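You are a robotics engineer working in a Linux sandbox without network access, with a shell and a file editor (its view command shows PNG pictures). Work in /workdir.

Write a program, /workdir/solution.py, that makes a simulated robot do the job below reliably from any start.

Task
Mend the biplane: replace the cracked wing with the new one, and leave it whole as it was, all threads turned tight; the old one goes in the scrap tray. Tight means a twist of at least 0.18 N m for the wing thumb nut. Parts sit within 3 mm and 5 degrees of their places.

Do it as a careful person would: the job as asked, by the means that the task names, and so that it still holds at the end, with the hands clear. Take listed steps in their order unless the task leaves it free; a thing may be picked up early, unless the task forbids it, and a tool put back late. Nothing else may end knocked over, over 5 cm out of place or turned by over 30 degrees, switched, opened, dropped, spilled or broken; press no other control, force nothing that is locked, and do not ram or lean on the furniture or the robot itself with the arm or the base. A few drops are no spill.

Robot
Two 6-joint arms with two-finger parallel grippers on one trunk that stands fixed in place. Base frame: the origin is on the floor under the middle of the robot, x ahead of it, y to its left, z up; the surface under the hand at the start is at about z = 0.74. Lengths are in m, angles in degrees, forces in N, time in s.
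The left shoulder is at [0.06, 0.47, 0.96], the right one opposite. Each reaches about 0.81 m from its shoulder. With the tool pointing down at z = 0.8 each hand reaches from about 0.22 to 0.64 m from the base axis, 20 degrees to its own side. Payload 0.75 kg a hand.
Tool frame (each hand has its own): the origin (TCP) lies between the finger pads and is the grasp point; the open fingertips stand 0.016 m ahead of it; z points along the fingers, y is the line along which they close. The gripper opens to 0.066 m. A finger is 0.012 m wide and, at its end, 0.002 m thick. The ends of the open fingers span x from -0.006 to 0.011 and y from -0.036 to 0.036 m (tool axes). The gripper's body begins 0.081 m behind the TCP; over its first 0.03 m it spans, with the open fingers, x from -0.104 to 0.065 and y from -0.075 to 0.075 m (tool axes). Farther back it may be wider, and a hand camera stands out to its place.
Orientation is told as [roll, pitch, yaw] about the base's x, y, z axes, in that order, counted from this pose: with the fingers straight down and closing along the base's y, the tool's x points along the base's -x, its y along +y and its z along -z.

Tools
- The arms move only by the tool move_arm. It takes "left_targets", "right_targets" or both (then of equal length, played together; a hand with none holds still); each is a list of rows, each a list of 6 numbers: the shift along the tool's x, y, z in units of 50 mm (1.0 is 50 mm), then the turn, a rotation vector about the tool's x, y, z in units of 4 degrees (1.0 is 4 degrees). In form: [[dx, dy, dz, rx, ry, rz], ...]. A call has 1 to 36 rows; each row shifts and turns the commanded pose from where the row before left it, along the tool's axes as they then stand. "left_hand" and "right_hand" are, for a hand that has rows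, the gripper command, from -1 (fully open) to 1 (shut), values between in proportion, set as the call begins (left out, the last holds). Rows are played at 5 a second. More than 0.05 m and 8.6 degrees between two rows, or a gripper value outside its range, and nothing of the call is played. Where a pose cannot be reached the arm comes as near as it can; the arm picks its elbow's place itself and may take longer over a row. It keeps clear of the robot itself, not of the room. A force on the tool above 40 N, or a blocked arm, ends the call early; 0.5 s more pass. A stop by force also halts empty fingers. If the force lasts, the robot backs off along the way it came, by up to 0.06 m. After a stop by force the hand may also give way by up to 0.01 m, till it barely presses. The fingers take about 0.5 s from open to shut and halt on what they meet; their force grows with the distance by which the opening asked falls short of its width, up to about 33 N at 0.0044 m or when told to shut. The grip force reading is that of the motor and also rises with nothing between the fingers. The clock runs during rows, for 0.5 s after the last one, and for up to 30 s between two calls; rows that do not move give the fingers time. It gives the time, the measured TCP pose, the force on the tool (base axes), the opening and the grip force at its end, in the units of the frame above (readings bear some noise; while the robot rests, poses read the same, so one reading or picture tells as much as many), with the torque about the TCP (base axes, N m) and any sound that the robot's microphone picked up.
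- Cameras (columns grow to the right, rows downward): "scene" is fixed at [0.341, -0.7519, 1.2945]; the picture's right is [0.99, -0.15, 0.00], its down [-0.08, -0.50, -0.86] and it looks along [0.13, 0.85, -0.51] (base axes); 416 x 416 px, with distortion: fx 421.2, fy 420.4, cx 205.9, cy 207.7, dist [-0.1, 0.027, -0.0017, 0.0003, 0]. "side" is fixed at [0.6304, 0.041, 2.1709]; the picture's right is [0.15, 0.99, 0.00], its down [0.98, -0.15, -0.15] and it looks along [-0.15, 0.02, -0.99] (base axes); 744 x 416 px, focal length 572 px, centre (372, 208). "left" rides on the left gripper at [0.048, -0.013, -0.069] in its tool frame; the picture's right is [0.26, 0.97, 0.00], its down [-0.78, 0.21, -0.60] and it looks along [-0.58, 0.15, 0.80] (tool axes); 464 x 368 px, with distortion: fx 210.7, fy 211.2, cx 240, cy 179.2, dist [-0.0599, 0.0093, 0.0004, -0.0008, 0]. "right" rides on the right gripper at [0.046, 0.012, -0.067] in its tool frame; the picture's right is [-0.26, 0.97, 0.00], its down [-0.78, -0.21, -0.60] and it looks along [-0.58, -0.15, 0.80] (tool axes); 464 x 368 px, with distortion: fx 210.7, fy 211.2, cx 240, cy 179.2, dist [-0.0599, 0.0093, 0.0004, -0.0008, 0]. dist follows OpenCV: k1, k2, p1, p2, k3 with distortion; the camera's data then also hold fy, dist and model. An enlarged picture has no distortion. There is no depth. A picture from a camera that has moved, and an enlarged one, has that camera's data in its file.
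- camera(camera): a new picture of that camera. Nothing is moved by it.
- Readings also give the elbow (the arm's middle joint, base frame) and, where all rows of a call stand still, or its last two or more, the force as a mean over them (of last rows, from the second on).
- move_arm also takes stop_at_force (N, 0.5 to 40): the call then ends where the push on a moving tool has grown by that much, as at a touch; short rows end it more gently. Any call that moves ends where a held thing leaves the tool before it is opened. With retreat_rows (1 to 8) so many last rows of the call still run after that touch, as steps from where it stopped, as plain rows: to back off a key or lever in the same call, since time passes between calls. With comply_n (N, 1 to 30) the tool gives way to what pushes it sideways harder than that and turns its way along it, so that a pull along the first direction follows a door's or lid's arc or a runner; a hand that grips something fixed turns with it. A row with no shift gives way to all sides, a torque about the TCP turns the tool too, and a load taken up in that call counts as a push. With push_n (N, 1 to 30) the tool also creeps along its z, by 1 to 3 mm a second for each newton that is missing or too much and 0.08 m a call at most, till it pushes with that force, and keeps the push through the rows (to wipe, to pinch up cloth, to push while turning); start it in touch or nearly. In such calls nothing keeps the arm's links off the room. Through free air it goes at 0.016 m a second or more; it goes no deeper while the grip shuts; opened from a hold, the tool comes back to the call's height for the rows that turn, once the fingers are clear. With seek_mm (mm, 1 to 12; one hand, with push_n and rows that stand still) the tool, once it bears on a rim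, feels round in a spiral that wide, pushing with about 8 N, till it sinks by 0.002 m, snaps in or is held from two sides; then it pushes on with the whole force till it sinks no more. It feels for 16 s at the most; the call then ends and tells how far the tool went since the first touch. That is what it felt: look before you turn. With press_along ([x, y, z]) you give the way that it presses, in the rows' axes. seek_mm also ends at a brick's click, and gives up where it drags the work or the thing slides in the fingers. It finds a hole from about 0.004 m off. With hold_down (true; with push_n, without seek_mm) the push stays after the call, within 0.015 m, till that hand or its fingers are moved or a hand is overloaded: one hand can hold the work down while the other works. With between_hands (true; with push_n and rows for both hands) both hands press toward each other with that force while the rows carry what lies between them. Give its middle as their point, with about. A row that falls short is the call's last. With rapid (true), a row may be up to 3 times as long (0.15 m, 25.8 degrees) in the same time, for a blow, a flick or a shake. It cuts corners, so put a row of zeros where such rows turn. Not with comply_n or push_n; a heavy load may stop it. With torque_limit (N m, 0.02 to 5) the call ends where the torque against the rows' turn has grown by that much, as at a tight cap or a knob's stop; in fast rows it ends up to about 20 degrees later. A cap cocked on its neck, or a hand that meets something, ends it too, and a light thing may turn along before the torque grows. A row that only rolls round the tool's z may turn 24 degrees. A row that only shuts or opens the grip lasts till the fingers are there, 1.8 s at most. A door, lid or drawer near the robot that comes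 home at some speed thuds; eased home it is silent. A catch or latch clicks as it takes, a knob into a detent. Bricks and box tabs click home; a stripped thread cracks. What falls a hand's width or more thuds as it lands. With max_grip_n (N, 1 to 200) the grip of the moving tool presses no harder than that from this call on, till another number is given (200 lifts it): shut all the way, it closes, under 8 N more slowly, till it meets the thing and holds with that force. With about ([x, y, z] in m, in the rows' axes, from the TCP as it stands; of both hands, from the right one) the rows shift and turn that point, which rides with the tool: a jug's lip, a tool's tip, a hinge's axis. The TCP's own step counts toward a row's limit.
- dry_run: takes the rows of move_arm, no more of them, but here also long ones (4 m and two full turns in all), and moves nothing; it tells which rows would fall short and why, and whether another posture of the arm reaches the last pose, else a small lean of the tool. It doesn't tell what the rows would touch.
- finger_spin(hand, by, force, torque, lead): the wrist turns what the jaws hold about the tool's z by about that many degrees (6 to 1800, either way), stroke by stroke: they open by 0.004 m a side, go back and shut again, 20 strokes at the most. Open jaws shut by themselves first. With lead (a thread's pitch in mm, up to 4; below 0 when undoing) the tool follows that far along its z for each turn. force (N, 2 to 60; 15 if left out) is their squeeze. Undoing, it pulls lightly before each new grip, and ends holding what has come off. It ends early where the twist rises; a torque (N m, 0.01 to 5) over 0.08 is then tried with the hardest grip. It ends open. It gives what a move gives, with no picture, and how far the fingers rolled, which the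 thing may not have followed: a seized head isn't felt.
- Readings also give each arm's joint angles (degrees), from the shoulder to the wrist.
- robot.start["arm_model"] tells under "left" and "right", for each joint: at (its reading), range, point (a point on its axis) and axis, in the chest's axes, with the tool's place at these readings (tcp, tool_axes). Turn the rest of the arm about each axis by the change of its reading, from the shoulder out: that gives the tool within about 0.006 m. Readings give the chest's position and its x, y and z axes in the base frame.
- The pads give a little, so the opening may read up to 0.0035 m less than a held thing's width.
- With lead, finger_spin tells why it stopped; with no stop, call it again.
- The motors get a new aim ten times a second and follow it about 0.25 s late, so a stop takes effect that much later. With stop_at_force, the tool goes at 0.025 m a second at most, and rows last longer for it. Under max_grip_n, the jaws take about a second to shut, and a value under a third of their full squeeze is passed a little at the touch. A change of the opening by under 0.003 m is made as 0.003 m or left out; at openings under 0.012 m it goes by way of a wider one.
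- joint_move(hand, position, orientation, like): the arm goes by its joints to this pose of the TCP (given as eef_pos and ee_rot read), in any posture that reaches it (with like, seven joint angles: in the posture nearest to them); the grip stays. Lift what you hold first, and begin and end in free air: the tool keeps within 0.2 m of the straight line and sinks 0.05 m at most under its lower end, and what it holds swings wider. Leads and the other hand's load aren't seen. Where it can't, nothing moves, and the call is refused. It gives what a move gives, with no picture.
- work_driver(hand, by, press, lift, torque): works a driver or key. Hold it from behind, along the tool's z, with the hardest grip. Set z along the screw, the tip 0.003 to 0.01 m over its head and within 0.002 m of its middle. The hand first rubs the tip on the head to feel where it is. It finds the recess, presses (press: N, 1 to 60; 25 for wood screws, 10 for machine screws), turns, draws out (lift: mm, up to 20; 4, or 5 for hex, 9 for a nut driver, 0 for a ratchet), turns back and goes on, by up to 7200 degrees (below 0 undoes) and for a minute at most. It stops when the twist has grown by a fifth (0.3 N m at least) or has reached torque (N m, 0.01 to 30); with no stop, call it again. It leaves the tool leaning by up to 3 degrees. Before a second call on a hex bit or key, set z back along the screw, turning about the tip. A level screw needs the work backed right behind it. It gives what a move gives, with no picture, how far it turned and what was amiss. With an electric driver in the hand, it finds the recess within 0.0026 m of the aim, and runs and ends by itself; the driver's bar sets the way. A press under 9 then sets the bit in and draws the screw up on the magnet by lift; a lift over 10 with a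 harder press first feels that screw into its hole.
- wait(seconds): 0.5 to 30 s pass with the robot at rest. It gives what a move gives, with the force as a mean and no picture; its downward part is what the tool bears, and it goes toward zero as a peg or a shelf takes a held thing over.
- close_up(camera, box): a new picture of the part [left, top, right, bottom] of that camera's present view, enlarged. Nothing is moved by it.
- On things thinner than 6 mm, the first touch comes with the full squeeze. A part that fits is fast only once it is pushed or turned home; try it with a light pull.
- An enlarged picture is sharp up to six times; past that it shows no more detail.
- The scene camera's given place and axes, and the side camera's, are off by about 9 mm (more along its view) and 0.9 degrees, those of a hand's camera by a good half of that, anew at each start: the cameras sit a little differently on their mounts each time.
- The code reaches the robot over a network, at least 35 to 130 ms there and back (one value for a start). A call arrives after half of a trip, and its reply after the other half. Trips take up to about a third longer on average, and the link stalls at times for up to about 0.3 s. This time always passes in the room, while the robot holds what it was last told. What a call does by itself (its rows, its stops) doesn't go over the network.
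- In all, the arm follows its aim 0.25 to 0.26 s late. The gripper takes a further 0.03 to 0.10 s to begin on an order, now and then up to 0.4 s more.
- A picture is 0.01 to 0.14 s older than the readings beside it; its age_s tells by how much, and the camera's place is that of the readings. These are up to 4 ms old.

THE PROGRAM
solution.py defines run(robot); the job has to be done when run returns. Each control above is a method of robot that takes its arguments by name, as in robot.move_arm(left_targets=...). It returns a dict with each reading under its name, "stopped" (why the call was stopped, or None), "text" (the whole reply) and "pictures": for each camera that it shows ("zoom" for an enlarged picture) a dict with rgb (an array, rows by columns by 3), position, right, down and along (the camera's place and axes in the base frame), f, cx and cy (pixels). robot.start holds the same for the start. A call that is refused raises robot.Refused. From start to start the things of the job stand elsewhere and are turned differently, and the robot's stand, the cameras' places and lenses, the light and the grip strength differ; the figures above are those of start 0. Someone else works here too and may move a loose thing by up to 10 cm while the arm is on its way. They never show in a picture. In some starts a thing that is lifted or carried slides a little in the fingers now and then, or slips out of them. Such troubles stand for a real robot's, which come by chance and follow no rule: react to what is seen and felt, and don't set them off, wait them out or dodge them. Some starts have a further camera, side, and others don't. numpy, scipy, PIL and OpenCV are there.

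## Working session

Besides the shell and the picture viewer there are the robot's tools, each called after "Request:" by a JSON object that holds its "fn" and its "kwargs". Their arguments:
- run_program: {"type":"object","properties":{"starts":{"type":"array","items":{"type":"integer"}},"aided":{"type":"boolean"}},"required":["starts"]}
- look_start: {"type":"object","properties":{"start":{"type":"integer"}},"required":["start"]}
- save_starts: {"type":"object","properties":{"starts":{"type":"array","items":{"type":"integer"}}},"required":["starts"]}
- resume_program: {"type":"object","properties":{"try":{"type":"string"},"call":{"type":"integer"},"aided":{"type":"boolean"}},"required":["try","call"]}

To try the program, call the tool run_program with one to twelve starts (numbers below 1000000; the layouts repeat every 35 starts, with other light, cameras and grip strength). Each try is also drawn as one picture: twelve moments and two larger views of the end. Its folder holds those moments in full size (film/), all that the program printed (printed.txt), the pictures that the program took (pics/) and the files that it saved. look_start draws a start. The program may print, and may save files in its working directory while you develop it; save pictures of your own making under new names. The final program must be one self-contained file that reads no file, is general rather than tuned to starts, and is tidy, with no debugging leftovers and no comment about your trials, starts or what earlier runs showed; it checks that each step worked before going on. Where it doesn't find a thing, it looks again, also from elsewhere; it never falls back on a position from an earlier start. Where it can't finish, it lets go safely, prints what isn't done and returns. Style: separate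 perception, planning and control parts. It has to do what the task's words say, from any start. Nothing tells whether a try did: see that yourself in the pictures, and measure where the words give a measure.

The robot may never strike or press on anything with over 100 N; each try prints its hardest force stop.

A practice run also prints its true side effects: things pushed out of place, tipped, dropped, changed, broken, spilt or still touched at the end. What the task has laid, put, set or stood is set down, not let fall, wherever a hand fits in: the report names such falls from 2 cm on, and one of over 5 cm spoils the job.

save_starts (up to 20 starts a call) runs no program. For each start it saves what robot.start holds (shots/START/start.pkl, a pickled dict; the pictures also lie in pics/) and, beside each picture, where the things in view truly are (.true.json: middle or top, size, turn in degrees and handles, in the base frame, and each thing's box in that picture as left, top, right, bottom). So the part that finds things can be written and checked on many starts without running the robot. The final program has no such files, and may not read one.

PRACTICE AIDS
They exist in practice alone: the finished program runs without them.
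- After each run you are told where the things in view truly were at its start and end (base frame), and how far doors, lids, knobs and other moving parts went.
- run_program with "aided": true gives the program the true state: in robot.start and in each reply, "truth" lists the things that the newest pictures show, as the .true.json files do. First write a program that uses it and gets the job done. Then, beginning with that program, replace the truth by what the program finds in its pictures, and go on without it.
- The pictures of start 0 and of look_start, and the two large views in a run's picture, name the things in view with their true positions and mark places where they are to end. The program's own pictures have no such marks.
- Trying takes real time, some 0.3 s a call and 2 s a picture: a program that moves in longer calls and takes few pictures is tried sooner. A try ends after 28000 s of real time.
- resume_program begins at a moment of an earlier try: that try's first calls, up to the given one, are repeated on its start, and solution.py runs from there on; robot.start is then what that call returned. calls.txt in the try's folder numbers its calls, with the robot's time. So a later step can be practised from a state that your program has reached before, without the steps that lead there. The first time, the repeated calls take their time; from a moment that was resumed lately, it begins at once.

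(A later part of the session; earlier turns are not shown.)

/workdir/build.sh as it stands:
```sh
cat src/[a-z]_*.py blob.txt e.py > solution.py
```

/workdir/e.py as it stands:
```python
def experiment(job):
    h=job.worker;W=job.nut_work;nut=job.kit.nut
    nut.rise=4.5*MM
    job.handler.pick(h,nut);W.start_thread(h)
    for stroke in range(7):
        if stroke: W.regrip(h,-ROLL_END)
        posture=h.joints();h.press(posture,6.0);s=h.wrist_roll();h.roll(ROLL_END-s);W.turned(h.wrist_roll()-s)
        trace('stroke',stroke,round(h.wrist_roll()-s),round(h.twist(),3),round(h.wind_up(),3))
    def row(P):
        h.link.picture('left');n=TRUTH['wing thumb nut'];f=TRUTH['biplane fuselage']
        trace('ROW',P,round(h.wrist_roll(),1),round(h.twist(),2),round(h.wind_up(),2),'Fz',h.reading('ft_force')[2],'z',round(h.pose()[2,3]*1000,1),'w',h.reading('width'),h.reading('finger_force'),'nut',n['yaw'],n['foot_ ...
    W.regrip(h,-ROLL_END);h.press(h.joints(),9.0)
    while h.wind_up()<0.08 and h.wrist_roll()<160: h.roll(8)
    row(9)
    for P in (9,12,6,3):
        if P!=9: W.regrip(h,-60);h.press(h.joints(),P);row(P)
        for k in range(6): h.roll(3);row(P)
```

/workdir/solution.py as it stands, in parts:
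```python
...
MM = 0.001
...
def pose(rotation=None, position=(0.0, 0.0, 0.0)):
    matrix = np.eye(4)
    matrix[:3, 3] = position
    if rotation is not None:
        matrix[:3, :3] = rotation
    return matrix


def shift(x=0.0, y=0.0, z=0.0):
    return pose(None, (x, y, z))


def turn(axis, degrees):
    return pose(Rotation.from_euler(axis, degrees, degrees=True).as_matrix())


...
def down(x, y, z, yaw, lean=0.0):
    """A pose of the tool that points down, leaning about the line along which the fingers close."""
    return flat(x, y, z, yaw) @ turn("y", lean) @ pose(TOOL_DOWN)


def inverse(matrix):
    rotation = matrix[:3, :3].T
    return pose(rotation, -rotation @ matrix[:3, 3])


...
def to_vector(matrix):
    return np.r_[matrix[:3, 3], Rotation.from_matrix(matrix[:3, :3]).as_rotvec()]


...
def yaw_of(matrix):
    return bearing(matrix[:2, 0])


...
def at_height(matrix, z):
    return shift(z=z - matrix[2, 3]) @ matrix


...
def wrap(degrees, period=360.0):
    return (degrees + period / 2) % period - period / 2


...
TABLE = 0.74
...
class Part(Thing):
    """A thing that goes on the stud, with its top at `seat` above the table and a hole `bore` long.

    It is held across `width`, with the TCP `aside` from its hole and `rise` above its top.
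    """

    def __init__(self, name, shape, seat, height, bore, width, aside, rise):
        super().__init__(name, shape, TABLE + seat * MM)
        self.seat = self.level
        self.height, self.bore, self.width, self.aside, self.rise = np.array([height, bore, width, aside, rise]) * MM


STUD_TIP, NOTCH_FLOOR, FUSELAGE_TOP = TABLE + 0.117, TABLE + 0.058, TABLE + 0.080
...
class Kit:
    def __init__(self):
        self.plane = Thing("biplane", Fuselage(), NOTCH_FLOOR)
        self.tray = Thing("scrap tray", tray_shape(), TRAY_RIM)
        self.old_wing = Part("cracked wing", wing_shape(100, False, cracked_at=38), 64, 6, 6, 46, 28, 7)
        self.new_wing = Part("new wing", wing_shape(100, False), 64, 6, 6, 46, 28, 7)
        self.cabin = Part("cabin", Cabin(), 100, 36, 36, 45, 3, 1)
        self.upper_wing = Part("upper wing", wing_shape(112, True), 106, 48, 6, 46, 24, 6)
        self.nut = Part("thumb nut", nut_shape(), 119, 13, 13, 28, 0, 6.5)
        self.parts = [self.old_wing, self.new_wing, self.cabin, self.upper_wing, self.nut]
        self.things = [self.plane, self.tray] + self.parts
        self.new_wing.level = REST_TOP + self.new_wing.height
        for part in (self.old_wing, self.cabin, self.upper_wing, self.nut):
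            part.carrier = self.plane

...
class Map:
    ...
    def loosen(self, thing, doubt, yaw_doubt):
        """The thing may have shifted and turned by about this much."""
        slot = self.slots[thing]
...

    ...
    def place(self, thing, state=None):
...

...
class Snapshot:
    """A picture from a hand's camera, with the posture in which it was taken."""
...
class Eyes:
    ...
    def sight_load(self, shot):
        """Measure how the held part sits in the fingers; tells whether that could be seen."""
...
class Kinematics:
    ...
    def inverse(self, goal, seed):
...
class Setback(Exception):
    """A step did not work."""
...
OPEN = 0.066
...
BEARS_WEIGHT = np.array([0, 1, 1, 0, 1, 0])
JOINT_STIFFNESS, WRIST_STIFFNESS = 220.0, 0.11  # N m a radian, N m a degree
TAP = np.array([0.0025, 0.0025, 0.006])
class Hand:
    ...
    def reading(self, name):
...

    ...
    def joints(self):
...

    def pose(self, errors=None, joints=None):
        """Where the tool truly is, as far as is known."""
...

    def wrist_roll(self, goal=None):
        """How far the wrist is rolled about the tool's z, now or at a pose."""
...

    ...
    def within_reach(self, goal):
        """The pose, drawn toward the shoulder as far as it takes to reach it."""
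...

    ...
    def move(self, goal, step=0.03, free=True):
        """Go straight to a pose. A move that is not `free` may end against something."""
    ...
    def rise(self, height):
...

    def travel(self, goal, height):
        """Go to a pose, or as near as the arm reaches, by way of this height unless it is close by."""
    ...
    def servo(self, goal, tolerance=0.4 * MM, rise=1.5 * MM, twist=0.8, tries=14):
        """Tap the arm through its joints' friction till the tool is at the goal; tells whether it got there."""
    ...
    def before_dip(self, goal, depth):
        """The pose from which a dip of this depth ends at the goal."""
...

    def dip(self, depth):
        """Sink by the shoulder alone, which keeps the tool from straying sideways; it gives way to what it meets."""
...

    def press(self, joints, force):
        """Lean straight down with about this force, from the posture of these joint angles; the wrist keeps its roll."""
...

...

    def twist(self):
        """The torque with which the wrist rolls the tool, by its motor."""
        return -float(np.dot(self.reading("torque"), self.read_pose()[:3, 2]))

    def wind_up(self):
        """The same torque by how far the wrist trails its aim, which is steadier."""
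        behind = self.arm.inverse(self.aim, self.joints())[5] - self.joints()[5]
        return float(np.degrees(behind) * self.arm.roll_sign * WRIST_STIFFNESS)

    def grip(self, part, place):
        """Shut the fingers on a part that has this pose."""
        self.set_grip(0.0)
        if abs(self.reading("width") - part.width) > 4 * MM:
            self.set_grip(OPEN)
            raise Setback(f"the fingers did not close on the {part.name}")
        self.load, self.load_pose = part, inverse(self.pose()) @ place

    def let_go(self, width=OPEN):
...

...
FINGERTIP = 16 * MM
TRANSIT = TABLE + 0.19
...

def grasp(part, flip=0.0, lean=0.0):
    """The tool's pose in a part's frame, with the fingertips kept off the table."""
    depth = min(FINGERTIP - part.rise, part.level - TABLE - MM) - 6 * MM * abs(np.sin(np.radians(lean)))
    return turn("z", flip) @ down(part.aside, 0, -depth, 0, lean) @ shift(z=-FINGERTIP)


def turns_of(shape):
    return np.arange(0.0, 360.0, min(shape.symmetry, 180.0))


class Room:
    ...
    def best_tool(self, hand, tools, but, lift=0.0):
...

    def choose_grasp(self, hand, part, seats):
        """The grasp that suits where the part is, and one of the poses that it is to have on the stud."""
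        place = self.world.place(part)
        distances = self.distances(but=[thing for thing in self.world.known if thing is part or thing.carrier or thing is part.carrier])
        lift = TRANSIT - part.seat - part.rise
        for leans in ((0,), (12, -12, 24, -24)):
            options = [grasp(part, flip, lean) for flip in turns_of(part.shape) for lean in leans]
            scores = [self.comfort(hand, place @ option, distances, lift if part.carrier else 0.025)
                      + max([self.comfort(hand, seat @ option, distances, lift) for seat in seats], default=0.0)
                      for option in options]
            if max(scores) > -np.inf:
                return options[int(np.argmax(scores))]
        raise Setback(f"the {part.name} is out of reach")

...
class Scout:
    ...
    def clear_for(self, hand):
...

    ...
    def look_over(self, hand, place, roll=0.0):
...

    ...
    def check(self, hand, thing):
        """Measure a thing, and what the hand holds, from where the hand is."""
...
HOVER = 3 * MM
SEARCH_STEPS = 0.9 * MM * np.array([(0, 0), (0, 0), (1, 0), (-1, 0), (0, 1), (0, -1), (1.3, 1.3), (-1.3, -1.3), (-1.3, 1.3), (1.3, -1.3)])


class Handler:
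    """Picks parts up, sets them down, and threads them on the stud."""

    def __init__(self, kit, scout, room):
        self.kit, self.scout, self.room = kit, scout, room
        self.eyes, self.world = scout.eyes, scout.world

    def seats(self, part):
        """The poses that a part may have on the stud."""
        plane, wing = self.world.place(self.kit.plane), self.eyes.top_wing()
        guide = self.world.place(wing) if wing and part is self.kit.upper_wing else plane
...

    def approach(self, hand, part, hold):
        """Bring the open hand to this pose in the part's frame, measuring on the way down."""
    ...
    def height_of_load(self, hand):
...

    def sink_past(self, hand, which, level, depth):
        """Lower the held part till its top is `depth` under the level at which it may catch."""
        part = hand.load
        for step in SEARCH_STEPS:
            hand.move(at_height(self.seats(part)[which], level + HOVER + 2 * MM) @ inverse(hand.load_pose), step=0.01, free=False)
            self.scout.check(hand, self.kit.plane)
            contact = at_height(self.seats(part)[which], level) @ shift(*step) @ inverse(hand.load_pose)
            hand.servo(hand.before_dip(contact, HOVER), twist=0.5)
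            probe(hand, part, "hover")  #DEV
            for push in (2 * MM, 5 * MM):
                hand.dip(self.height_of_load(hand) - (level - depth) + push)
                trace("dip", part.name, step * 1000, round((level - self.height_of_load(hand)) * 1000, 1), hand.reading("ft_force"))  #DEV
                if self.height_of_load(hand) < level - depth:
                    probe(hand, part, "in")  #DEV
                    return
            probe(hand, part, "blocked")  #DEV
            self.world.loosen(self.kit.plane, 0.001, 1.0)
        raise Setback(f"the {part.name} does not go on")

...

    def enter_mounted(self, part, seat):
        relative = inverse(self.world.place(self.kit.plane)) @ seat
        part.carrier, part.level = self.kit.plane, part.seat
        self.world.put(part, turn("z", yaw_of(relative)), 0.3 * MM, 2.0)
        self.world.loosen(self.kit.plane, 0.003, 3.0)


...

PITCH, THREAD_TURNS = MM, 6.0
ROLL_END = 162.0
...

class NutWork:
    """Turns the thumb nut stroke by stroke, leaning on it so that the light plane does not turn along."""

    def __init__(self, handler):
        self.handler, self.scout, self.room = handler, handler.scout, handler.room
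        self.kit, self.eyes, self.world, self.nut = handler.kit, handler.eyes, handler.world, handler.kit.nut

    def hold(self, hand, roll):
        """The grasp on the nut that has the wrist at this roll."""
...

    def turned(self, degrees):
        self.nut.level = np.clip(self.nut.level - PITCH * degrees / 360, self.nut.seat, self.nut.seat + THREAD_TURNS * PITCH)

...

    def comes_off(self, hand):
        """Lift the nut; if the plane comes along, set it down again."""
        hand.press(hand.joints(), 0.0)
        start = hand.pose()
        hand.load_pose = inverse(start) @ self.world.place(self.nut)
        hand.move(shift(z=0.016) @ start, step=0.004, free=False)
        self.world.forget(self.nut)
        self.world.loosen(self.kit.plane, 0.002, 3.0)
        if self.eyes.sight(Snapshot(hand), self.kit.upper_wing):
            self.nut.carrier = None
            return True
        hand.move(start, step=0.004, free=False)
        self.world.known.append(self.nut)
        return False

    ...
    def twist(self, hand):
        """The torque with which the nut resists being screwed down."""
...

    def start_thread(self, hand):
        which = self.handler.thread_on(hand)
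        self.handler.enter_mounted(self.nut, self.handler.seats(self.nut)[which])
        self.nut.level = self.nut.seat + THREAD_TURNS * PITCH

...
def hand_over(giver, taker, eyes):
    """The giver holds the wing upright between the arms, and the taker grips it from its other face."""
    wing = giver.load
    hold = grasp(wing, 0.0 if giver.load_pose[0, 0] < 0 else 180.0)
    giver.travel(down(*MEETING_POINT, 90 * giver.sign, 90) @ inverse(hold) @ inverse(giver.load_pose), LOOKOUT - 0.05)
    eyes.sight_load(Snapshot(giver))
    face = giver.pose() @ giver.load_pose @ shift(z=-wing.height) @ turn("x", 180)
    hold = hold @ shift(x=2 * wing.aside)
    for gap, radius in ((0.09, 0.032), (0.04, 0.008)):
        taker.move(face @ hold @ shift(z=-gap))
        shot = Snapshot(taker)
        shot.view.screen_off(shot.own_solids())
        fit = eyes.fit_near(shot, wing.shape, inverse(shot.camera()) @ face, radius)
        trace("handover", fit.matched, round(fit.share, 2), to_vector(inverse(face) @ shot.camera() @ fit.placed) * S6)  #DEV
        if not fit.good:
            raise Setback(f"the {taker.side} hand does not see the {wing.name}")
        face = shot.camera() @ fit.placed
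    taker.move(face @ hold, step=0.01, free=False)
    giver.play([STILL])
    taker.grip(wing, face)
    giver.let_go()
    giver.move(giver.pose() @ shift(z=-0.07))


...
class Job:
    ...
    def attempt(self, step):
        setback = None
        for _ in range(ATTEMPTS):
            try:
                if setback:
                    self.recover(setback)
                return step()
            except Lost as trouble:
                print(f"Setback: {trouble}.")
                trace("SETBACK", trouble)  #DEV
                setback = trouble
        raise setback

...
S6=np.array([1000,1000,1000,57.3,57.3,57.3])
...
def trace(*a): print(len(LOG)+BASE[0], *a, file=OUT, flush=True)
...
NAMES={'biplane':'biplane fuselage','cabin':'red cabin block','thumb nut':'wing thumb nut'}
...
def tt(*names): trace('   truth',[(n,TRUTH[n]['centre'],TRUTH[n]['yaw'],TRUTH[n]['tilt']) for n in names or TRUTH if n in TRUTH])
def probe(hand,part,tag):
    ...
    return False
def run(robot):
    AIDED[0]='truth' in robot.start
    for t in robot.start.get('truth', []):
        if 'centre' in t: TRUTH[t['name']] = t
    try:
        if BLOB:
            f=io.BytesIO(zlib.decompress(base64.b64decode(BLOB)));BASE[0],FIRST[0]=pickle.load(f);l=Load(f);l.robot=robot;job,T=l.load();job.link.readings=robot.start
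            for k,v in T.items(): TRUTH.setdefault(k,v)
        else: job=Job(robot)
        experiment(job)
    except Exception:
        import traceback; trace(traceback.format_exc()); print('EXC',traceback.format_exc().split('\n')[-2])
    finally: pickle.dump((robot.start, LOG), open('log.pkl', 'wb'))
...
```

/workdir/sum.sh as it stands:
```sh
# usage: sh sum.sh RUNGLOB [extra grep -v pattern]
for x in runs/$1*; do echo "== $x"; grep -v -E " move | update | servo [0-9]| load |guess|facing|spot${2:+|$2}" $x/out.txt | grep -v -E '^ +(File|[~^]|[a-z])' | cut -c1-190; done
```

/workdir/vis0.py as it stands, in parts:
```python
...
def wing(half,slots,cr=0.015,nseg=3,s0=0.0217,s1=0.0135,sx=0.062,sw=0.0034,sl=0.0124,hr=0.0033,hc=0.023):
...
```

```bash
cd /workdir && python3 - <<'EOF'
def sub(p,a,b,n=1):
    s=open(p).read()
    assert a in s,(p,a)
    open(p,'w').write(s.replace(a,b) if n==0 else s.replace(a,b,n))
def between(p,a,b,new):
    s=open(p).read();i=s.index(a);j=s.index(b,i) if b else len(s)
    open(p,'w').write(s[:i]+new+s[j:])
import builtins
open('ed.py','w').write('''def sub(p,a,b,n=1):
    p=__import__('glob').glob(f'src/{p}_*.py')[0];s=open(p).read()
    assert a in s,(p,a)
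    open(p,'w').write(s.replace(a,b) if n==0 else s.replace(a,b,n))
def between(p,a,b,new):
    p=__import__('glob').glob(f'src/{p}_*.py')[0];s=open(p).read();i=s.index(a);j=s.index(b,i) if b else len(s)
    open(p,'w').write(s[:i]+new+s[j:])
''')
EOF
python3 - <<'EOF'
from ed import *
between('h','    def wind_up','    def grip','')
sub('h','220.0, 0.11 ','220.0, 0.175 ')
sub('b','''with the TCP `aside` from its hole and `rise` above its top.''','''with the TCP `aside` from its hole and the fingertips `depth` under its top.''')
sub('b','bore, width, aside, rise):','bore, width, aside, depth):')
sub('b','self.aside, self.rise = np.array([height, bore, width, aside, rise])','self.aside, self.depth = np.array([height, bore, width, aside, depth])')
sub('b','64, 6, 6, 46, 28, 7)','64, 6, 6, 46, 28, 17)',0)
sub('b','45, 3, 1)','45, 3, 16.5)')
sub('b','46, 24, 6)','46, 28, 17)')
sub('b','28, 0, 6.5)','28, 0, 10.8)')
between('i','def grasp(','def turns_of','''def grasp(part, flip=0.0, lean=0.0, depth=None):
    """The tool's pose in a part's frame, with the fingertips kept off the table."""
    depth = min(depth or part.depth, part.level - TABLE - MM) - 6 * MM * abs(np.sin(np.radians(lean)))
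    return turn("z", flip) @ down(part.aside, 0, -depth, 0, lean) @ shift(z=-FINGERTIP)


''')
sub('i','lift = TRANSIT - part.seat - part.rise','lift = TRANSIT - part.seat')
sub('m','''0.0 if giver.load_pose[0, 0] < 0 else 180.0)''','''0.0 if giver.load_pose[0, 0] < 0 else 180.0, depth=2 * wing.height)''')
between('k','    def sink_past','    def enter_mounted','''    def line_up(self, hand, which, level, offset):
        """Bring the held part to where a dip takes its top to this level over the stud."""
        part = hand.load
        for count in range(4):
            self.scout.check(hand, self.kit.plane)
            contact = at_height(self.seats(part)[which], level) @ offset @ inverse(hand.load_pose)
            goal = hand.before_dip(contact, HOVER)
            miss = abs(hand.miss(goal))
            if count and (miss < (0.55 * MM, 0.55 * MM, 2 * MM, 0.015, 0.015, 0.01)).all():
                return
            hand.servo(goal, twist=0.5)

    def sink_past(self, hand, which, level, offsets, depth=3 * MM):
        """Lower the held part till its top is `depth` under a level at which it may catch."""
        part = hand.load
        for offset in offsets:
            hand.move(at_height(self.seats(part)[which], level + HOVER + 2 * MM) @ inverse(hand.load_pose), step=0.005, free=False)
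            self.line_up(hand, which, level, offset)
            probe(hand, part, "hover")  #DEV
            for push in (2 * MM, 5 * MM):
                hand.dip(self.height_of_load(hand) - (level - depth) + push)
                self.eyes.sight_load(Snapshot(hand))
                trace("dip", part.name, to_vector(offset) * S6, round((level - self.height_of_load(hand)) * 1000, 1), hand.reading("ft_force"))  #DEV
                if self.height_of_load(hand) < level - depth:
                    return
            probe(hand, part, "blocked")  #DEV
            self.world.loosen(self.kit.plane, 0.001, 1.0)
        raise Setback(f"the {part.name} does not go on")

    def thread_on(self, hand):
        """Get the hole of the held part over the stud's tip; tells which of its seats it is to take."""
        part, plane = hand.load, self.kit.plane
        self.scout.clear_for(hand)
        clear = STUD_TIP + part.height + 0.012
        tools = [at_height(seat, clear) @ inverse(hand.load_pose) for seat in self.seats(part)]
        which = self.room.best_tool(hand, tools, but=self.world.known)
        aside = shift(y=-0.06 * np.sign(hand.mount[1, 3]))
        hand.travel(tools[which] @ aside, TRANSIT)
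        self.scout.check(hand, plane)
        hand.move(at_height(self.seats(part)[which], clear) @ inverse(hand.load_pose))
        self.scout.check(hand, plane)
        self.sink_past(hand, which, STUD_TIP + part.bore, SIDESTEPS)
        return which

    def settle(self, hand, which):
        """Slide the held part down the stud; tells whether it got to its seat."""
        part = hand.load
        for depth in (2 * MM, 4.5 * MM):
            hand.move(shift(z=-depth) @ self.seats(part)[which] @ inverse(hand.load_pose), step=0.004, free=False)
            self.eyes.sight_load(Snapshot(hand))
            trace("seat", part.name, round((self.height_of_load(hand) - part.seat) * 1000, 1), hand.reading("ft_force"))  #DEV
            if self.height_of_load(hand) < part.seat + 1.5 * MM:
                return True
        return False

    def mount(self, hand):
        part, plane = hand.load, self.kit.plane
        which = self.thread_on(hand)
        if not self.settle(hand, which):
            probe(hand, part, "caught")  #DEV
            self.world.loosen(plane, 0.002, 2.0)
            self.sink_past(hand, which, part.gate, TWISTS)
            if not self.settle(hand, which):
                raise Setback(f"the {part.name} does not go down to its seat")
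        hand.let_go()
        self.enter_mounted(part, self.seats(part)[which])
        hand.move(hand.within_reach(shift(z=0.04) @ hand.pose()))
        self.scout.check(hand, part)
        probe(hand, part, "released")  #DEV

''')
between('k','SEARCH_STEPS =','\n\nclass Handler','''SIDESTEPS = [turn("z", yaw) @ shift(x=size * MM) @ turn("z", -yaw)
             for size, yaws in ((0.0, (0, 0)), (0.9, (0, 180, 90, 270)), (1.7, (45, 225, 135, 315))) for yaw in yaws]
TWISTS = [turn("z", yaw) for yaw in (0.0, 0.7, -0.7, 1.5, -1.5, 2.5, -2.5)]
''')
sub('b','''    """A thing that goes on the stud, with its top at `seat` above the table and a hole `bore` long.
''','''    """A thing that goes on the stud, with its top at `seat` above the table and a hole `bore` long.

    With its top at `gate` it enters the notch or the slots that keep it from turning.''')
sub('b','shape, seat, height,','shape, seat, gate, height,')
sub('b','self.seat = self.level','self.seat, self.gate = self.level, TABLE + gate * MM')
sub('b','64, 6, 6,','64, 86, 6, 6,',0)
sub('b','100, 36, 36','100, 116, 36, 36')
sub('b','106, 48, 6','106, 112, 48, 6')
sub('b','119, 13, 13','119, 125, 13, 13')

between('l','PITCH, THREAD','class NutWork','''PITCH = MM
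ROLL_END = 162.0
LIGHT_PRESS, FIRM_PRESS = 6.0, 10.5
BINDING, TIGHT, JUST_TIGHT = 0.14, 0.28, 0.23  # N m as read, which takes in some friction of the wrist


''')
between('l','    def turned','    def comes_off','''    def stroke(self, hand, degrees, rate=23.5, **options):
        """Turn the held nut; tells whether it turned all the way."""
        start = hand.wrist_roll()
        complete = hand.roll(degrees, rate, **options)
        self.nut.level = max(self.nut.level - PITCH * (hand.wrist_roll() - start) / 360, self.nut.seat)
        trace("stroke", round(hand.wrist_roll() - start), round(self.nut.level, 4), round(hand.twist(), 3), hand.reading("ft_force"), round(hand.pose()[2, 3], 4))  #DEV
        return complete

    def release(self, hand, width=OPEN):
        hand.press(hand.joints(), 0.0)
        hand.let_go(width)

    def grip(self, hand, roll):
        """Take a new grip on the mounted nut, with the wrist at this roll."""
        if hand.load:
            self.release(hand, 0.045)
            hand.roll(roll - hand.wrist_roll())
            self.world.loosen(self.kit.plane, 0.001, 2.0)
            self.scout.check(hand, self.kit.plane)
            hand.servo(self.world.place(self.nut) @ self.hold(hand, roll), tolerance=0.8 * MM, rise=MM, twist=1.5, tries=6)
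        else:
            self.handler.approach(hand, self.nut, self.hold(hand, roll))
        hand.grip(self.nut, self.world.place(self.nut))

    def undo(self, hand):
        """Unscrew the nut; ends with it in the hand, clear of the stud."""
        nut = self.nut
        for _ in range(16):
            self.grip(hand, ROLL_END)
            posture = hand.joints()
            if nut.level < nut.seat + 0.1 * PITCH:
                hand.press(posture, FIRM_PRESS)
                self.stroke(hand, -20.0, rate=3.0)
                if hand.twist() < -BINDING:
                    nut.level = nut.seat
                    continue
            hand.press(posture, LIGHT_PRESS)
            self.stroke(hand, -ROLL_END - hand.wrist_roll())
            if nut.level > nut.gate + 0.4 * PITCH:
                nut.level = nut.gate
                if self.comes_off(hand):
                    return
        raise Setback("the thumb nut does not come off")

''')
between('l','    def twist(self','    def start_thread','')
between('l','        self.nut.level = self.nut.seat + THREAD',None,'''        self.nut.level = self.nut.gate

    def run_down(self, hand):
        """Turn the held nut as far as the wrist rolls; tells whether it met its seat."""
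        near_seat = self.nut.level < self.nut.seat + 1.3 * PITCH
        hand.press(hand.joints(), FIRM_PRESS if near_seat else LIGHT_PRESS)
        return not self.stroke(hand, ROLL_END - hand.wrist_roll(), 5.0 if near_seat else 23.5, torque_limit=0.12)

    def draw_up(self, hand, force):
        """Turn on by small steps; gives the most twist that the nut took over three steps in a row."""
        hand.press(hand.joints(), force)
        twists, most = [], 0.0
        while most < TIGHT and len(twists) < 16 and sum(twist > BINDING for twist in twists) < 7:
            hand.roll(2.5)
            twists.append(hand.twist())
            most = max(most, sum(twists[-3:]) / 3)
        trace("draw up", force, np.array(twists), hand.reading("ft_force"), hand.reading("finger_force"), round(hand.pose()[2, 3], 4))  #DEV
        return most

    def tighten(self, hand):
        force, tries = FIRM_PRESS, []
        for stroke in range(16):
            if stroke or not hand.load:
                self.grip(hand, -ROLL_END)
            if not tries and not self.run_down(hand):
                continue
            if hand.wrist_roll() > ROLL_END - 30:
                self.grip(hand, 0.0)
            before = yaw_of(self.world.place(self.kit.plane))
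            most = self.draw_up(hand, force)
            if most > BINDING:
                tries.append(most)
            if most >= TIGHT or (len(tries) > 1 and most >= JUST_TIGHT):
                self.release(hand)
                self.nut.level = self.nut.seat
                hand.move(hand.within_reach(shift(z=0.04) @ hand.pose()))
                return
            self.world.loosen(self.kit.plane, 0.001, 8.0)
            self.scout.check(hand, self.kit.plane)
            force += 3.0 if abs(wrap(yaw_of(self.world.place(self.kit.plane)) - before)) > 4.0 else -1.5
            if len(tries) == 4:
                break
        raise Setback("the thumb nut does not come tight")


''')
sub('n','''            except Lost as trouble:''','''            except Dropped as trouble:  #DEV
                return study_drop(self, trouble)  #DEV
            except Lost as trouble:''')
sub('z','def run(robot):','''def study_drop(job,trouble):
    h=[h for h in job.hands if h.load][0];at=h.pose()@h.load_pose
    trace('DROP',trouble,at[:3,3]*1000);h.let_go()
    h.rise(TRANSIT)
    for roll in (0,60,-60): job.scout.look_over(h,at_height(at,TABLE+.06),roll)
    t=TRUTH[NAMES.get(trouble.part.name,trouble.part.name)];trace('DROPPED AT',{k:t[k] for k in('centre','yaw','tilt','foot_top_z')});tt('biplane fuselage')
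    raise RuntimeError('drop')
def run(robot):''')
EOF
printf 'def experiment(job):\n    job.run()\n' > e.py; : > blob.txt; sh build.sh; grep -n "rise\b" src/*.py | grep -v "def \|hand.rise\|self.rise(" ; python3 -c "import ast;ast.parse(open('solution.py').read())"
```

```text
src/d_map.py:83:        surprise = innovation @ np.linalg.solve(spread, innovation)
src/d_map.py:84:        trace("update", thing.name, fit.matched, round(fit.share, 2), innovation * S6, round(surprise, 1))  #DEV
src/d_map.py:85:        if surprise > most_surprise:
src/f_eyes.py:30:        if self.world.update(shot, thing, fit, most_surprise=25):
src/f_eyes.py:34:        return self.world.update(shot, thing, fit, most_surprise=60)
src/f_eyes.py:118:            if self.world.update(shot, mark, fit, most_surprise=60):
src/h_hand.py:184:        limits = np.array([tolerance, tolerance, rise])
src/i_plan.py:68:        """How well a hand can work at this pose, and rise from it; the more the better."""
src/k_work.py:36:        hand.servo(goal, tolerance=0.8 * MM, rise=MM, tries=6)
src/l_nut.py:42:            hand.servo(self.world.place(self.nut) @ self.hold(hand, roll), tolerance=0.8 * MM, rise=MM, twist=1.5, tries=6)
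src/z_dev.py:46:    h.rise(TRANSIT)
```

Request:
{"fn": "run_program", "kwargs": {"starts": [47,48,49,50,51,52,53,54], "aided": true}}

```text
start 47: the program ran to its end; ended at 500 s after 328 calls; force stops 0; side effects: none; picture: runs/023_start47/film.png
truly, at the start (base frame, m): biplane fuselage middle [0.459, 0.129, 0.799], turned -143.0 degrees; new wing middle [0.326, 0.412, 0.757], turned -52.0 degrees; red cabin block middle [0.439, 0.156, 0.822], turned -143.0 degrees; upper wing middle [0.439, 0.156, 0.822], turned -143.0 degrees; wing thumb nut middle [0.439, 0.156, 0.852], turned -143.0 degrees; cracked wing middle [0.439, 0.156, 0.801], turned -143.0 degrees; scrap tray top [0.45, -0.15, 0.744], turned -90.0 degrees; scrap tray middle [0.45, -0.15, 0.751], turned -90.0 degrees; wing rest middle [0.326, 0.412, 0.747], turned -52.0 degrees; leaflet middle [0.691, 0.067, 0.873], turned -87.0 degrees
truly, at the end (base frame, m): biplane fuselage middle [0.459, 0.131, 0.799], turned -142.0 degrees; new wing middle [0.438, 0.157, 0.801], turned -143.0 degrees; red cabin block middle [0.438, 0.157, 0.822], turned -143.0 degrees; upper wing middle [0.438, 0.157, 0.822], turned -143.0 degrees; wing thumb nut middle [0.456, 0.4, 0.746], turned 129.0 degrees; cracked wing middle [0.444, -0.148, 0.747], turned 90.0 degrees; scrap tray top [0.457, -0.149, 0.744], turned -89.0 degrees; wing rest middle [0.326, 0.412, 0.747], turned -52.0 degrees; leaflet middle [0.691, 0.067, 0.873], turned -87.0 degrees
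Setback: the biplane is not where it was last seen.
Setback: the thumb nut is not where it was last seen.
EXC AttributeError: 'Dropped' object has no attribute 'part'

start 48: the program ran to its end; ended at 304 s after 201 calls; force stops 0; side effects: plane cracked is still touched; picture: runs/023_start48/film.png
truly, at the start (base frame, m): biplane fuselage middle [0.407, 0.158, 0.799], turned 122.0 degrees; new wing middle [0.463, 0.431, 0.757], turned -60.0 degrees; red cabin block middle [0.435, 0.176, 0.822], turned 122.0 degrees; upper wing middle [0.435, 0.176, 0.822], turned 122.0 degrees; wing thumb nut middle [0.435, 0.176, 0.852], turned 122.0 degrees; cracked wing middle [0.435, 0.176, 0.801], turned 122.0 degrees; scrap tray top [0.5, -0.15, 0.744], turned -90.0 degrees; scrap tray middle [0.5, -0.15, 0.751], turned -90.0 degrees; leaflet middle [0.709, 0.219, 0.873], turned -93.0 degrees
truly, at the end (base frame, m): biplane fuselage middle [0.418, 0.168, 0.799], turned 127.0 degrees; new wing middle [0.463, 0.431, 0.757], turned -60.0 degrees; red cabin block middle [0.364, 0.398, 0.758], turned -164.0 degrees; upper wing middle [0.521, 0.566, 0.764], turned 136.0 degrees; wing thumb nut middle [0.361, 0.617, 0.746], turned 61.0 degrees; cracked wing middle [0.373, -0.002, 1.053], turned -99.0 degrees; scrap tray top [0.5, -0.15, 0.744], turned -90.0 degrees; scrap tray middle [0.5, -0.15, 0.751], turned -90.0 degrees; leaflet middle [0.709, 0.219, 0.873], turned -93.0 degrees
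EXC <run_path>.Setback: the right hand does not see the cracked wing

start 49: the program ran to its end; ended at 561 s after 399 calls; force stops 0; side effects: plane upper is still touched; picture: runs/023_start49/film.png
truly, at the start (base frame, m): biplane fuselage middle [0.39, 0.217, 0.799], turned 173.0 degrees; new wing middle [0.612, 0.298, 0.757], turned -101.0 degrees; red cabin block middle [0.394, 0.25, 0.822], turned 173.0 degrees; upper wing middle [0.394, 0.25, 0.822], turned 173.0 degrees; wing thumb nut middle [0.394, 0.25, 0.852], turned 173.0 degrees; cracked wing middle [0.394, 0.25, 0.801], turned 173.0 degrees; scrap tray top [0.5, -0.25, 0.744], turned -90.0 degrees; wing rest middle [0.612, 0.298, 0.747], turned -101.0 degrees; scrap tray middle [0.5, -0.25, 0.751], turned -90.0 degrees
truly, at the end (base frame, m): biplane fuselage middle [0.363, 0.233, 0.799], turned 129.0 degrees; new wing middle [0.389, 0.254, 0.801], turned 128.0 degrees; red cabin block middle [0.389, 0.254, 0.822], turned 128.0 degrees; upper wing middle [0.251, 0.466, 1.066], turned -180.0 degrees; wing thumb nut middle [0.409, 0.471, 0.746], turned -31.0 degrees; cracked wing middle [0.488, -0.244, 0.747], turned -90.0 degrees; scrap tray top [0.499, -0.25, 0.744], turned -90.0 degrees; scrap tray middle [0.499, -0.25, 0.751], turned -90.0 degrees
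Setback: the biplane is not where it was last seen.
Setback: the biplane is not where it was last seen.
EXC <run_path>.Setback: the biplane is nowhere to be seen

start 50: the program ran to its end; ended at 283 s after 185 calls; force stops 0; side effects: plane cracked is still touched; picture: runs/023_start50/film.png
truly, at the start (base frame, m): biplane fuselage middle [0.461, 0.138, 0.799], turned -170.0 degrees; new wing middle [0.39, 0.402, 0.757], turned -92.0 degrees; red cabin block middle [0.455, 0.171, 0.822], turned -170.0 degrees; upper wing middle [0.455, 0.171, 0.822], turned -170.0 degrees; wing thumb nut middle [0.455, 0.171, 0.852], turned -170.0 degrees; cracked wing middle [0.455, 0.171, 0.801], turned -170.0 degrees; scrap tray top [0.5, -0.2, 0.744], turned -90.0 degrees; scrap tray middle [0.5, -0.2, 0.751], turned -90.0 degrees; wing rest middle [0.39, 0.402, 0.747], turned -92.0 degrees; leaflet middle [0.76, 0.025, 0.873], turned -89.0 degrees
truly, at the end (base frame, m): biplane fuselage middle [0.458, 0.143, 0.799], turned -166.0 degrees; new wing middle [0.39, 0.402, 0.757], turned -92.0 degrees; red cabin block middle [0.276, 0.021, 0.758], turned 169.0 degrees; upper wing middle [0.544, 0.377, 0.764], turned -116.0 degrees; wing thumb nut middle [0.509, 0.517, 0.746], turned 66.0 degrees; cracked wing middle [0.397, 0.015, 1.057], turned -58.0 degrees; scrap tray top [0.5, -0.2, 0.744], turned -90.0 degrees; scrap tray middle [0.5, -0.2, 0.751], turned -90.0 degrees; leaflet middle [0.76, 0.025, 0.873], turned -89.0 degrees
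EXC <run_path>.Setback: the right hand does not see the cracked wing

start 51: the program ran to its end; ended at 682 s after 467 calls; force stops 0; side effects: none; picture: runs/023_start51/film.png
truly, at the start (base frame, m): biplane fuselage middle [0.436, 0.068, 0.799], turned 175.0 degrees; new wing middle [0.503, 0.344, 0.757], turned -79.0 degrees; red cabin block middle [0.439, 0.102, 0.822], turned 175.0 degrees; upper wing middle [0.439, 0.102, 0.822], turned 175.0 degrees; wing thumb nut middle [0.439, 0.102, 0.852], turned 175.0 degrees; cracked wing middle [0.439, 0.102, 0.801], turned 175.0 degrees; scrap tray top [0.5, -0.25, 0.744], turned -90.0 degrees; scrap tray middle [0.5, -0.25, 0.751], turned -90.0 degrees; wing rest middle [0.503, 0.344, 0.747], turned -79.0 degrees
truly, at the end (base frame, m): biplane fuselage middle [0.412, 0.093, 0.799], turned 155.0 degrees; new wing middle [0.426, 0.124, 0.801], turned 155.0 degrees; red cabin block middle [0.426, 0.123, 0.822], turned 155.0 degrees; upper wing middle [0.426, 0.123, 0.822], turned 154.0 degrees; wing thumb nut middle [0.426, 0.123, 0.852], turned -110.0 degrees; cracked wing middle [0.489, -0.247, 0.747], turned 89.0 degrees; scrap tray top [0.496, -0.25, 0.744], turned -91.0 degrees; wing rest middle [0.501, 0.344, 0.747], turned -79.0 degrees; scrap tray middle [0.496, -0.25, 0.751], turned -91.0 degrees
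Setback: the biplane is not where it was last seen.

start 52: the program ran to its end; ended at 353 s after 219 calls; force stops 0; side effects: plane cracked is still touched; picture: runs/023_start52/film.png
truly, at the start (base frame, m): biplane fuselage middle [0.428, -0.029, 0.799], turned -143.0 degrees; new wing middle [0.491, 0.239, 0.757], turned -60.0 degrees; red cabin block middle [0.408, -0.002, 0.822], turned -143.0 degrees; upper wing middle [0.408, -0.002, 0.822], turned -143.0 degrees; wing thumb nut middle [0.408, -0.002, 0.852], turned -143.0 degrees; cracked wing middle [0.408, -0.002, 0.801], turned -143.0 degrees; scrap tray top [0.5, -0.3, 0.744], turned -90.0 degrees; wing rest middle [0.491, 0.239, 0.747], turned -60.0 degrees
truly, at the end (base frame, m): biplane fuselage middle [0.401, -0.061, 0.799], turned -137.0 degrees; new wing middle [0.491, 0.239, 0.757], turned -60.0 degrees; red cabin block middle [0.397, -0.487, 0.758], turned 89.0 degrees; upper wing middle [0.351, -0.284, 0.764], turned -91.0 degrees; wing thumb nut middle [0.522, -0.505, 0.746], turned 0.0 degrees; cracked wing middle [0.363, 0.005, 1.06], turned -113.0 degrees; scrap tray top [0.5, -0.3, 0.744], turned -90.0 degrees; scrap tray middle [0.5, -0.3, 0.751], turned -90.0 degrees; wing rest middle [0.491, 0.239, 0.747], turned -60.0 degrees
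EXC <run_path>.Setback: the left hand does not reach [ 0.49 -0.26  0.75]

start 53: the program ran to its end; ended at 442 s after 320 calls; force stops 0; side effects: plane lower is still touched; plane body is still touched; picture: runs/023_start53/film.png
truly, at the start (base frame, m): biplane fuselage middle [0.405, 0.028, 0.799], turned -149.0 degrees; new wing middle [0.467, 0.301, 0.757], turned -55.0 degrees; red cabin block middle [0.388, 0.057, 0.822], turned -149.0 degrees; upper wing middle [0.388, 0.057, 0.822], turned -149.0 degrees; wing thumb nut middle [0.388, 0.057, 0.852], turned -149.0 degrees; cracked wing middle [0.388, 0.057, 0.801], turned -149.0 degrees; scrap tray top [0.5, -0.25, 0.744], turned -90.0 degrees; wing rest middle [0.467, 0.301, 0.747], turned -55.0 degrees; scrap tray middle [0.5, -0.25, 0.751], turned -90.0 degrees
truly, at the end (base frame, m): biplane fuselage middle [0.408, 0.024, 0.799], turned -149.0 degrees; new wing middle [0.39, 0.053, 0.814], turned -147.0 degrees; red cabin block middle [0.304, 0.219, 0.758], turned -150.0 degrees; upper wing middle [0.556, 0.39, 0.764], turned 135.0 degrees; wing thumb nut middle [0.403, 0.492, 0.746], turned 106.0 degrees; cracked wing middle [0.491, -0.242, 0.747], turned -91.0 degrees; scrap tray top [0.495, -0.25, 0.744], turned -91.0 degrees; wing rest middle [0.466, 0.301, 0.747], turned -55.0 degrees; scrap tray middle [0.495, -0.25, 0.751], turned -91.0 degrees; leaflet middle [0.739, 0.077, 0.873], turned -109.0 degrees
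EXC <run_path>.Setback: the new wing does not go down to its seat

start 54: the program ran to its end; ended at 728 s after 497 calls; force stops 0; side effects: none; picture: runs/023_start54/film.png
truly, at the start (base frame, m): biplane fuselage middle [0.397, 0.021, 0.799], turned -172.0 degrees; new wing middle [0.391, 0.318, 0.757], turned -85.0 degrees; red cabin block middle [0.393, 0.055, 0.822], turned -172.0 degrees; upper wing middle [0.393, 0.055, 0.822], turned -172.0 degrees; wing thumb nut middle [0.393, 0.055, 0.852], turned -172.0 degrees; cracked wing middle [0.393, 0.055, 0.801], turned -172.0 degrees; scrap tray top [0.5, -0.25, 0.744], turned -90.0 degrees; scrap tray middle [0.5, -0.25, 0.751], turned -90.0 degrees
truly, at the end (base frame, m): biplane fuselage middle [0.372, 0.042, 0.799], turned 165.0 degrees; new wing middle [0.38, 0.074, 0.801], turned 165.0 degrees; red cabin block middle [0.38, 0.074, 0.822], turned 165.0 degrees; upper wing middle [0.38, 0.074, 0.822], turned 165.0 degrees; wing thumb nut middle [0.381, 0.075, 0.852], turned 110.0 degrees; cracked wing middle [0.487, -0.246, 0.747], turned 88.0 degrees; scrap tray top [0.495, -0.25, 0.744], turned -91.0 degrees; wing rest middle [0.393, 0.319, 0.747], turned -84.0 degrees; scrap tray middle [0.495, -0.25, 0.751], turned -91.0 degrees
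```

```bash
cd /workdir; sh sum.sh 023_start47 'stroke' | tail -42; sh sum.sh 023_start49 'stroke' | tail -50
```

```text
95 no sight upper wing 65 0.0
110 ===== 3 take off the upper wing t 197.1
127 ===== 4 take off the cabin t 225.2
144 ===== 5 put the cracked wing in the scrap tray t 252.0
147 no sight cracked wing 41 0.0
159 handover 151 0.95 [-11.97  17.04  -9.7   -1.01   2.39  -0.05]
161 handover 172 0.94 [ 2.75  0.65  0.31 -0.86  0.36 -0.25]
177 ===== 6 put on the new wing t 311.8
190 RESYNC [-1.    3.89 -1.14  0.41  0.7  -0.27]
191 servo FAILED [ 2.46  0.2  -1.2   0.15 -0.53 -0.14]
204 RESYNC [ 0.05 -2.39  2.53 -0.43 -0.45 -0.15]
211 PROBE hover new wing off [0.3 0.8] z [0.859, 0.865] yaw 0.0 tilt 0 plane [0.459, 0.129, 0.799] -143.0 0
213 dip new wing [0. 0. 0. 0. 0. 0.] 5.4 [-1.3, 1.4, 1.6]
215 seat new wing 0.5 [-4.8, 4.9, 0.1]
219 PROBE released new wing off [ 0.5 -0.6] z [0.798, 0.804] yaw 0.0 tilt 0 plane [0.459, 0.129, 0.799] -143.0 0
219 ===== 7 put on the cabin t 361.4
232 servo FAILED [-1.23 -0.44 -0.76  0.05  0.35  0.1 ]
239 no sight new wing 37 0.0
252 PROBE hover cabin off [ 0.5 -0.6] z [0.861, 0.897] yaw 0.0 tilt 0 plane [0.459, 0.129, 0.799] -143.0 0
254 dip cabin [0. 0. 0. 0. 0. 0.] 4.6 [-1.6, 1.5, 2.4]
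256 seat cabin -0.1 [3.6, -3.8, 2.9]
260 PROBE released cabin off [ 0.5 -0.6] z [0.804, 0.84] yaw -1.0 tilt 0 plane [0.459, 0.129, 0.799] -143.0 0
260 ===== 8 put on the upper wing t 408.2
273 servo FAILED [ 1.52  2.88 -0.19  0.8  -0.02 -0.12]
289 PROBE hover upper wing off [-0.3  0. ] z [0.818, 0.867] yaw 0.0 tilt 0 plane [0.459, 0.129, 0.799] -143.0 0
291 dip upper wing [0. 0. 0. 0. 0. 0.] 4.6 [-4.7, 5.8, 0.3]
293 seat upper wing 0.0 [-0.6, -0.2, 1.7]
297 PROBE released upper wing off [0.5 0.2] z [0.798, 0.846] yaw -1.0 tilt 0 plane [0.459, 0.131, 0.799] -142.0 0
297 ===== 9 put on and tighten the thumb nut t 451.0
303 no sight thumb nut 0 0.0
303 SETBACK the thumb nut is not where it was last seen
316 RESYNC [ 0.49  3.25 -0.09  0.57  0.1  -0.38]
319 CUT stopped in row 5 (left hand): the held thing left the tool; the commanded pose is now the measured one
319 DROP <<run_path>.Part object at 0x7fbcf08710f0> [449.85 382.99 773.07]
328 Traceback (most recent call last):
<run_path>.Dropped: <<run_path>.Part object at 0x7fbcf08710f0>

During handling of the above exception, another exception occurred:

Traceback (most recent call last):
AttributeError: 'Dropped' object has no attribute 'part'

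24 no sight biplane 20 0.0
24 no sight scrap tray 69 0.28
24 no sight scrap tray 17 0.0
24 ===== 1 bring the plane within reach t 44.6
24 ===== 2 take off the thumb nut t 44.6
31 RESYNC [-1.42 -2.96 -0.21 -0.44  0.15  0.21]
55 servo FAILED [ 2.06 -1.89  3.89  0.32  0.19 -0.26]
93 RESYNC [ 1.66 -1.55  2.11  0.02  0.2  -0.24]
95 servo FAILED [ 1.65 -1.19  1.31 -0.04  0.02 -0.26]
108 servo FAILED [ 1.09  0.38  0.3   0.29  0.14 -0.11]
114 no sight upper wing 61 0.0
123 RESYNC [ 2.91 -1.27  0.58  0.08  0.11 -0.27]
125 servo FAILED [-0.81  0.56 -0.83 -0.09 -0.05 -0.21]
131 no sight upper wing 5 0.0
136 no sight upper wing 27 0.08
136 no sight biplane 8 0.11
136 SETBACK the biplane is not where it was last seen
150 servo FAILED [ 0.52  2.04 -0.1   0.06  0.08  0.19]
165 ===== 3 take off the upper wing t 266.0
177 servo FAILED [-0.73  1.81  1.3   0.08  0.29  0.02]
188 ===== 4 take off the cabin t 295.3
198 RESYNC [1.53 2.78 0.06 0.02 0.12 0.21]
210 ===== 5 put the cracked wing in the scrap tray t 324.4
226 handover 181 0.97 [ 23.01  -5.63 -14.35   3.71  -4.08   0.55]
228 handover 181 0.97 [-5.81 -0.22 -0.66  0.42 -0.26 -0.28]
244 ===== 6 put on the new wing t 382.3
254 RESYNC [-3.96  5.11 -3.72  0.42  0.57 -0.02]
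258 servo FAILED [ 0.94 -0.13  2.87 -0.04  0.13  0.18]
279 PROBE hover new wing off [-1.1  0.6] z [0.859, 0.867] yaw 0.0 tilt 1 plane [0.359, 0.231, 0.799] 127.0 0
281 dip new wing [0. 0. 0. 0. 0. 0.] 4.9 [-4.3, 2.5, 1.4]
283 seat new wing 1.0 [-2.0, 0.0, 2.0]
287 PROBE released new wing off [-0.7 -0.6] z [0.798, 0.804] yaw 0.0 tilt 0 plane [0.363, 0.233, 0.799] 129.0 0
287 ===== 7 put on the cabin t 434.8
305 no sight new wing 39 0.0
316 PROBE hover cabin off [-0.7 -0.6] z [0.859, 0.896] yaw 0.0 tilt 1 plane [0.363, 0.233, 0.799] 129.0 0
318 dip cabin [0. 0. 0. 0. 0. 0.] 4.4 [-4.1, 2.0, 1.0]
320 seat cabin 0.1 [1.6, -0.4, 6.3]
324 PROBE released cabin off [-1.4  0. ] z [0.804, 0.84] yaw -1.0 tilt 0 plane [0.363, 0.233, 0.799] 129.0 0
324 ===== 8 put on the upper wing t 472.9
349 RESYNC [-0.62  0.88 -3.09  0.26  0.2   0.15]
358 servo FAILED [ 0.42 -0.99 -1.16 -0.23 -0.33  0.43]
366 PROBE hover upper wing off [-0.7 -0.6] z [0.818, 0.868] yaw -1.0 tilt 0 plane [0.363, 0.233, 0.799] 129.0 0
368 dip upper wing [0. 0. 0. 0. 0. 0.] -1.0 [-3.5, 2.9, 2.8]
370 dip upper wing [0. 0. 0. 0. 0. 0.] -1.2 [1.9, -0.4, 6.2]
371 PROBE blocked upper wing off [7.  0.9] z [0.785, 0.898] yaw -1.0 tilt 17 plane [0.363, 0.233, 0.799] 129.0 0
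375 RESYNC [ 2.01 -2.03  0.07 -0.2  -0.35  0.14]
383 SETBACK the biplane is not where it was last seen
399 Traceback (most recent call last):
<run_path>.Setback: the biplane is nowhere to be seen
```

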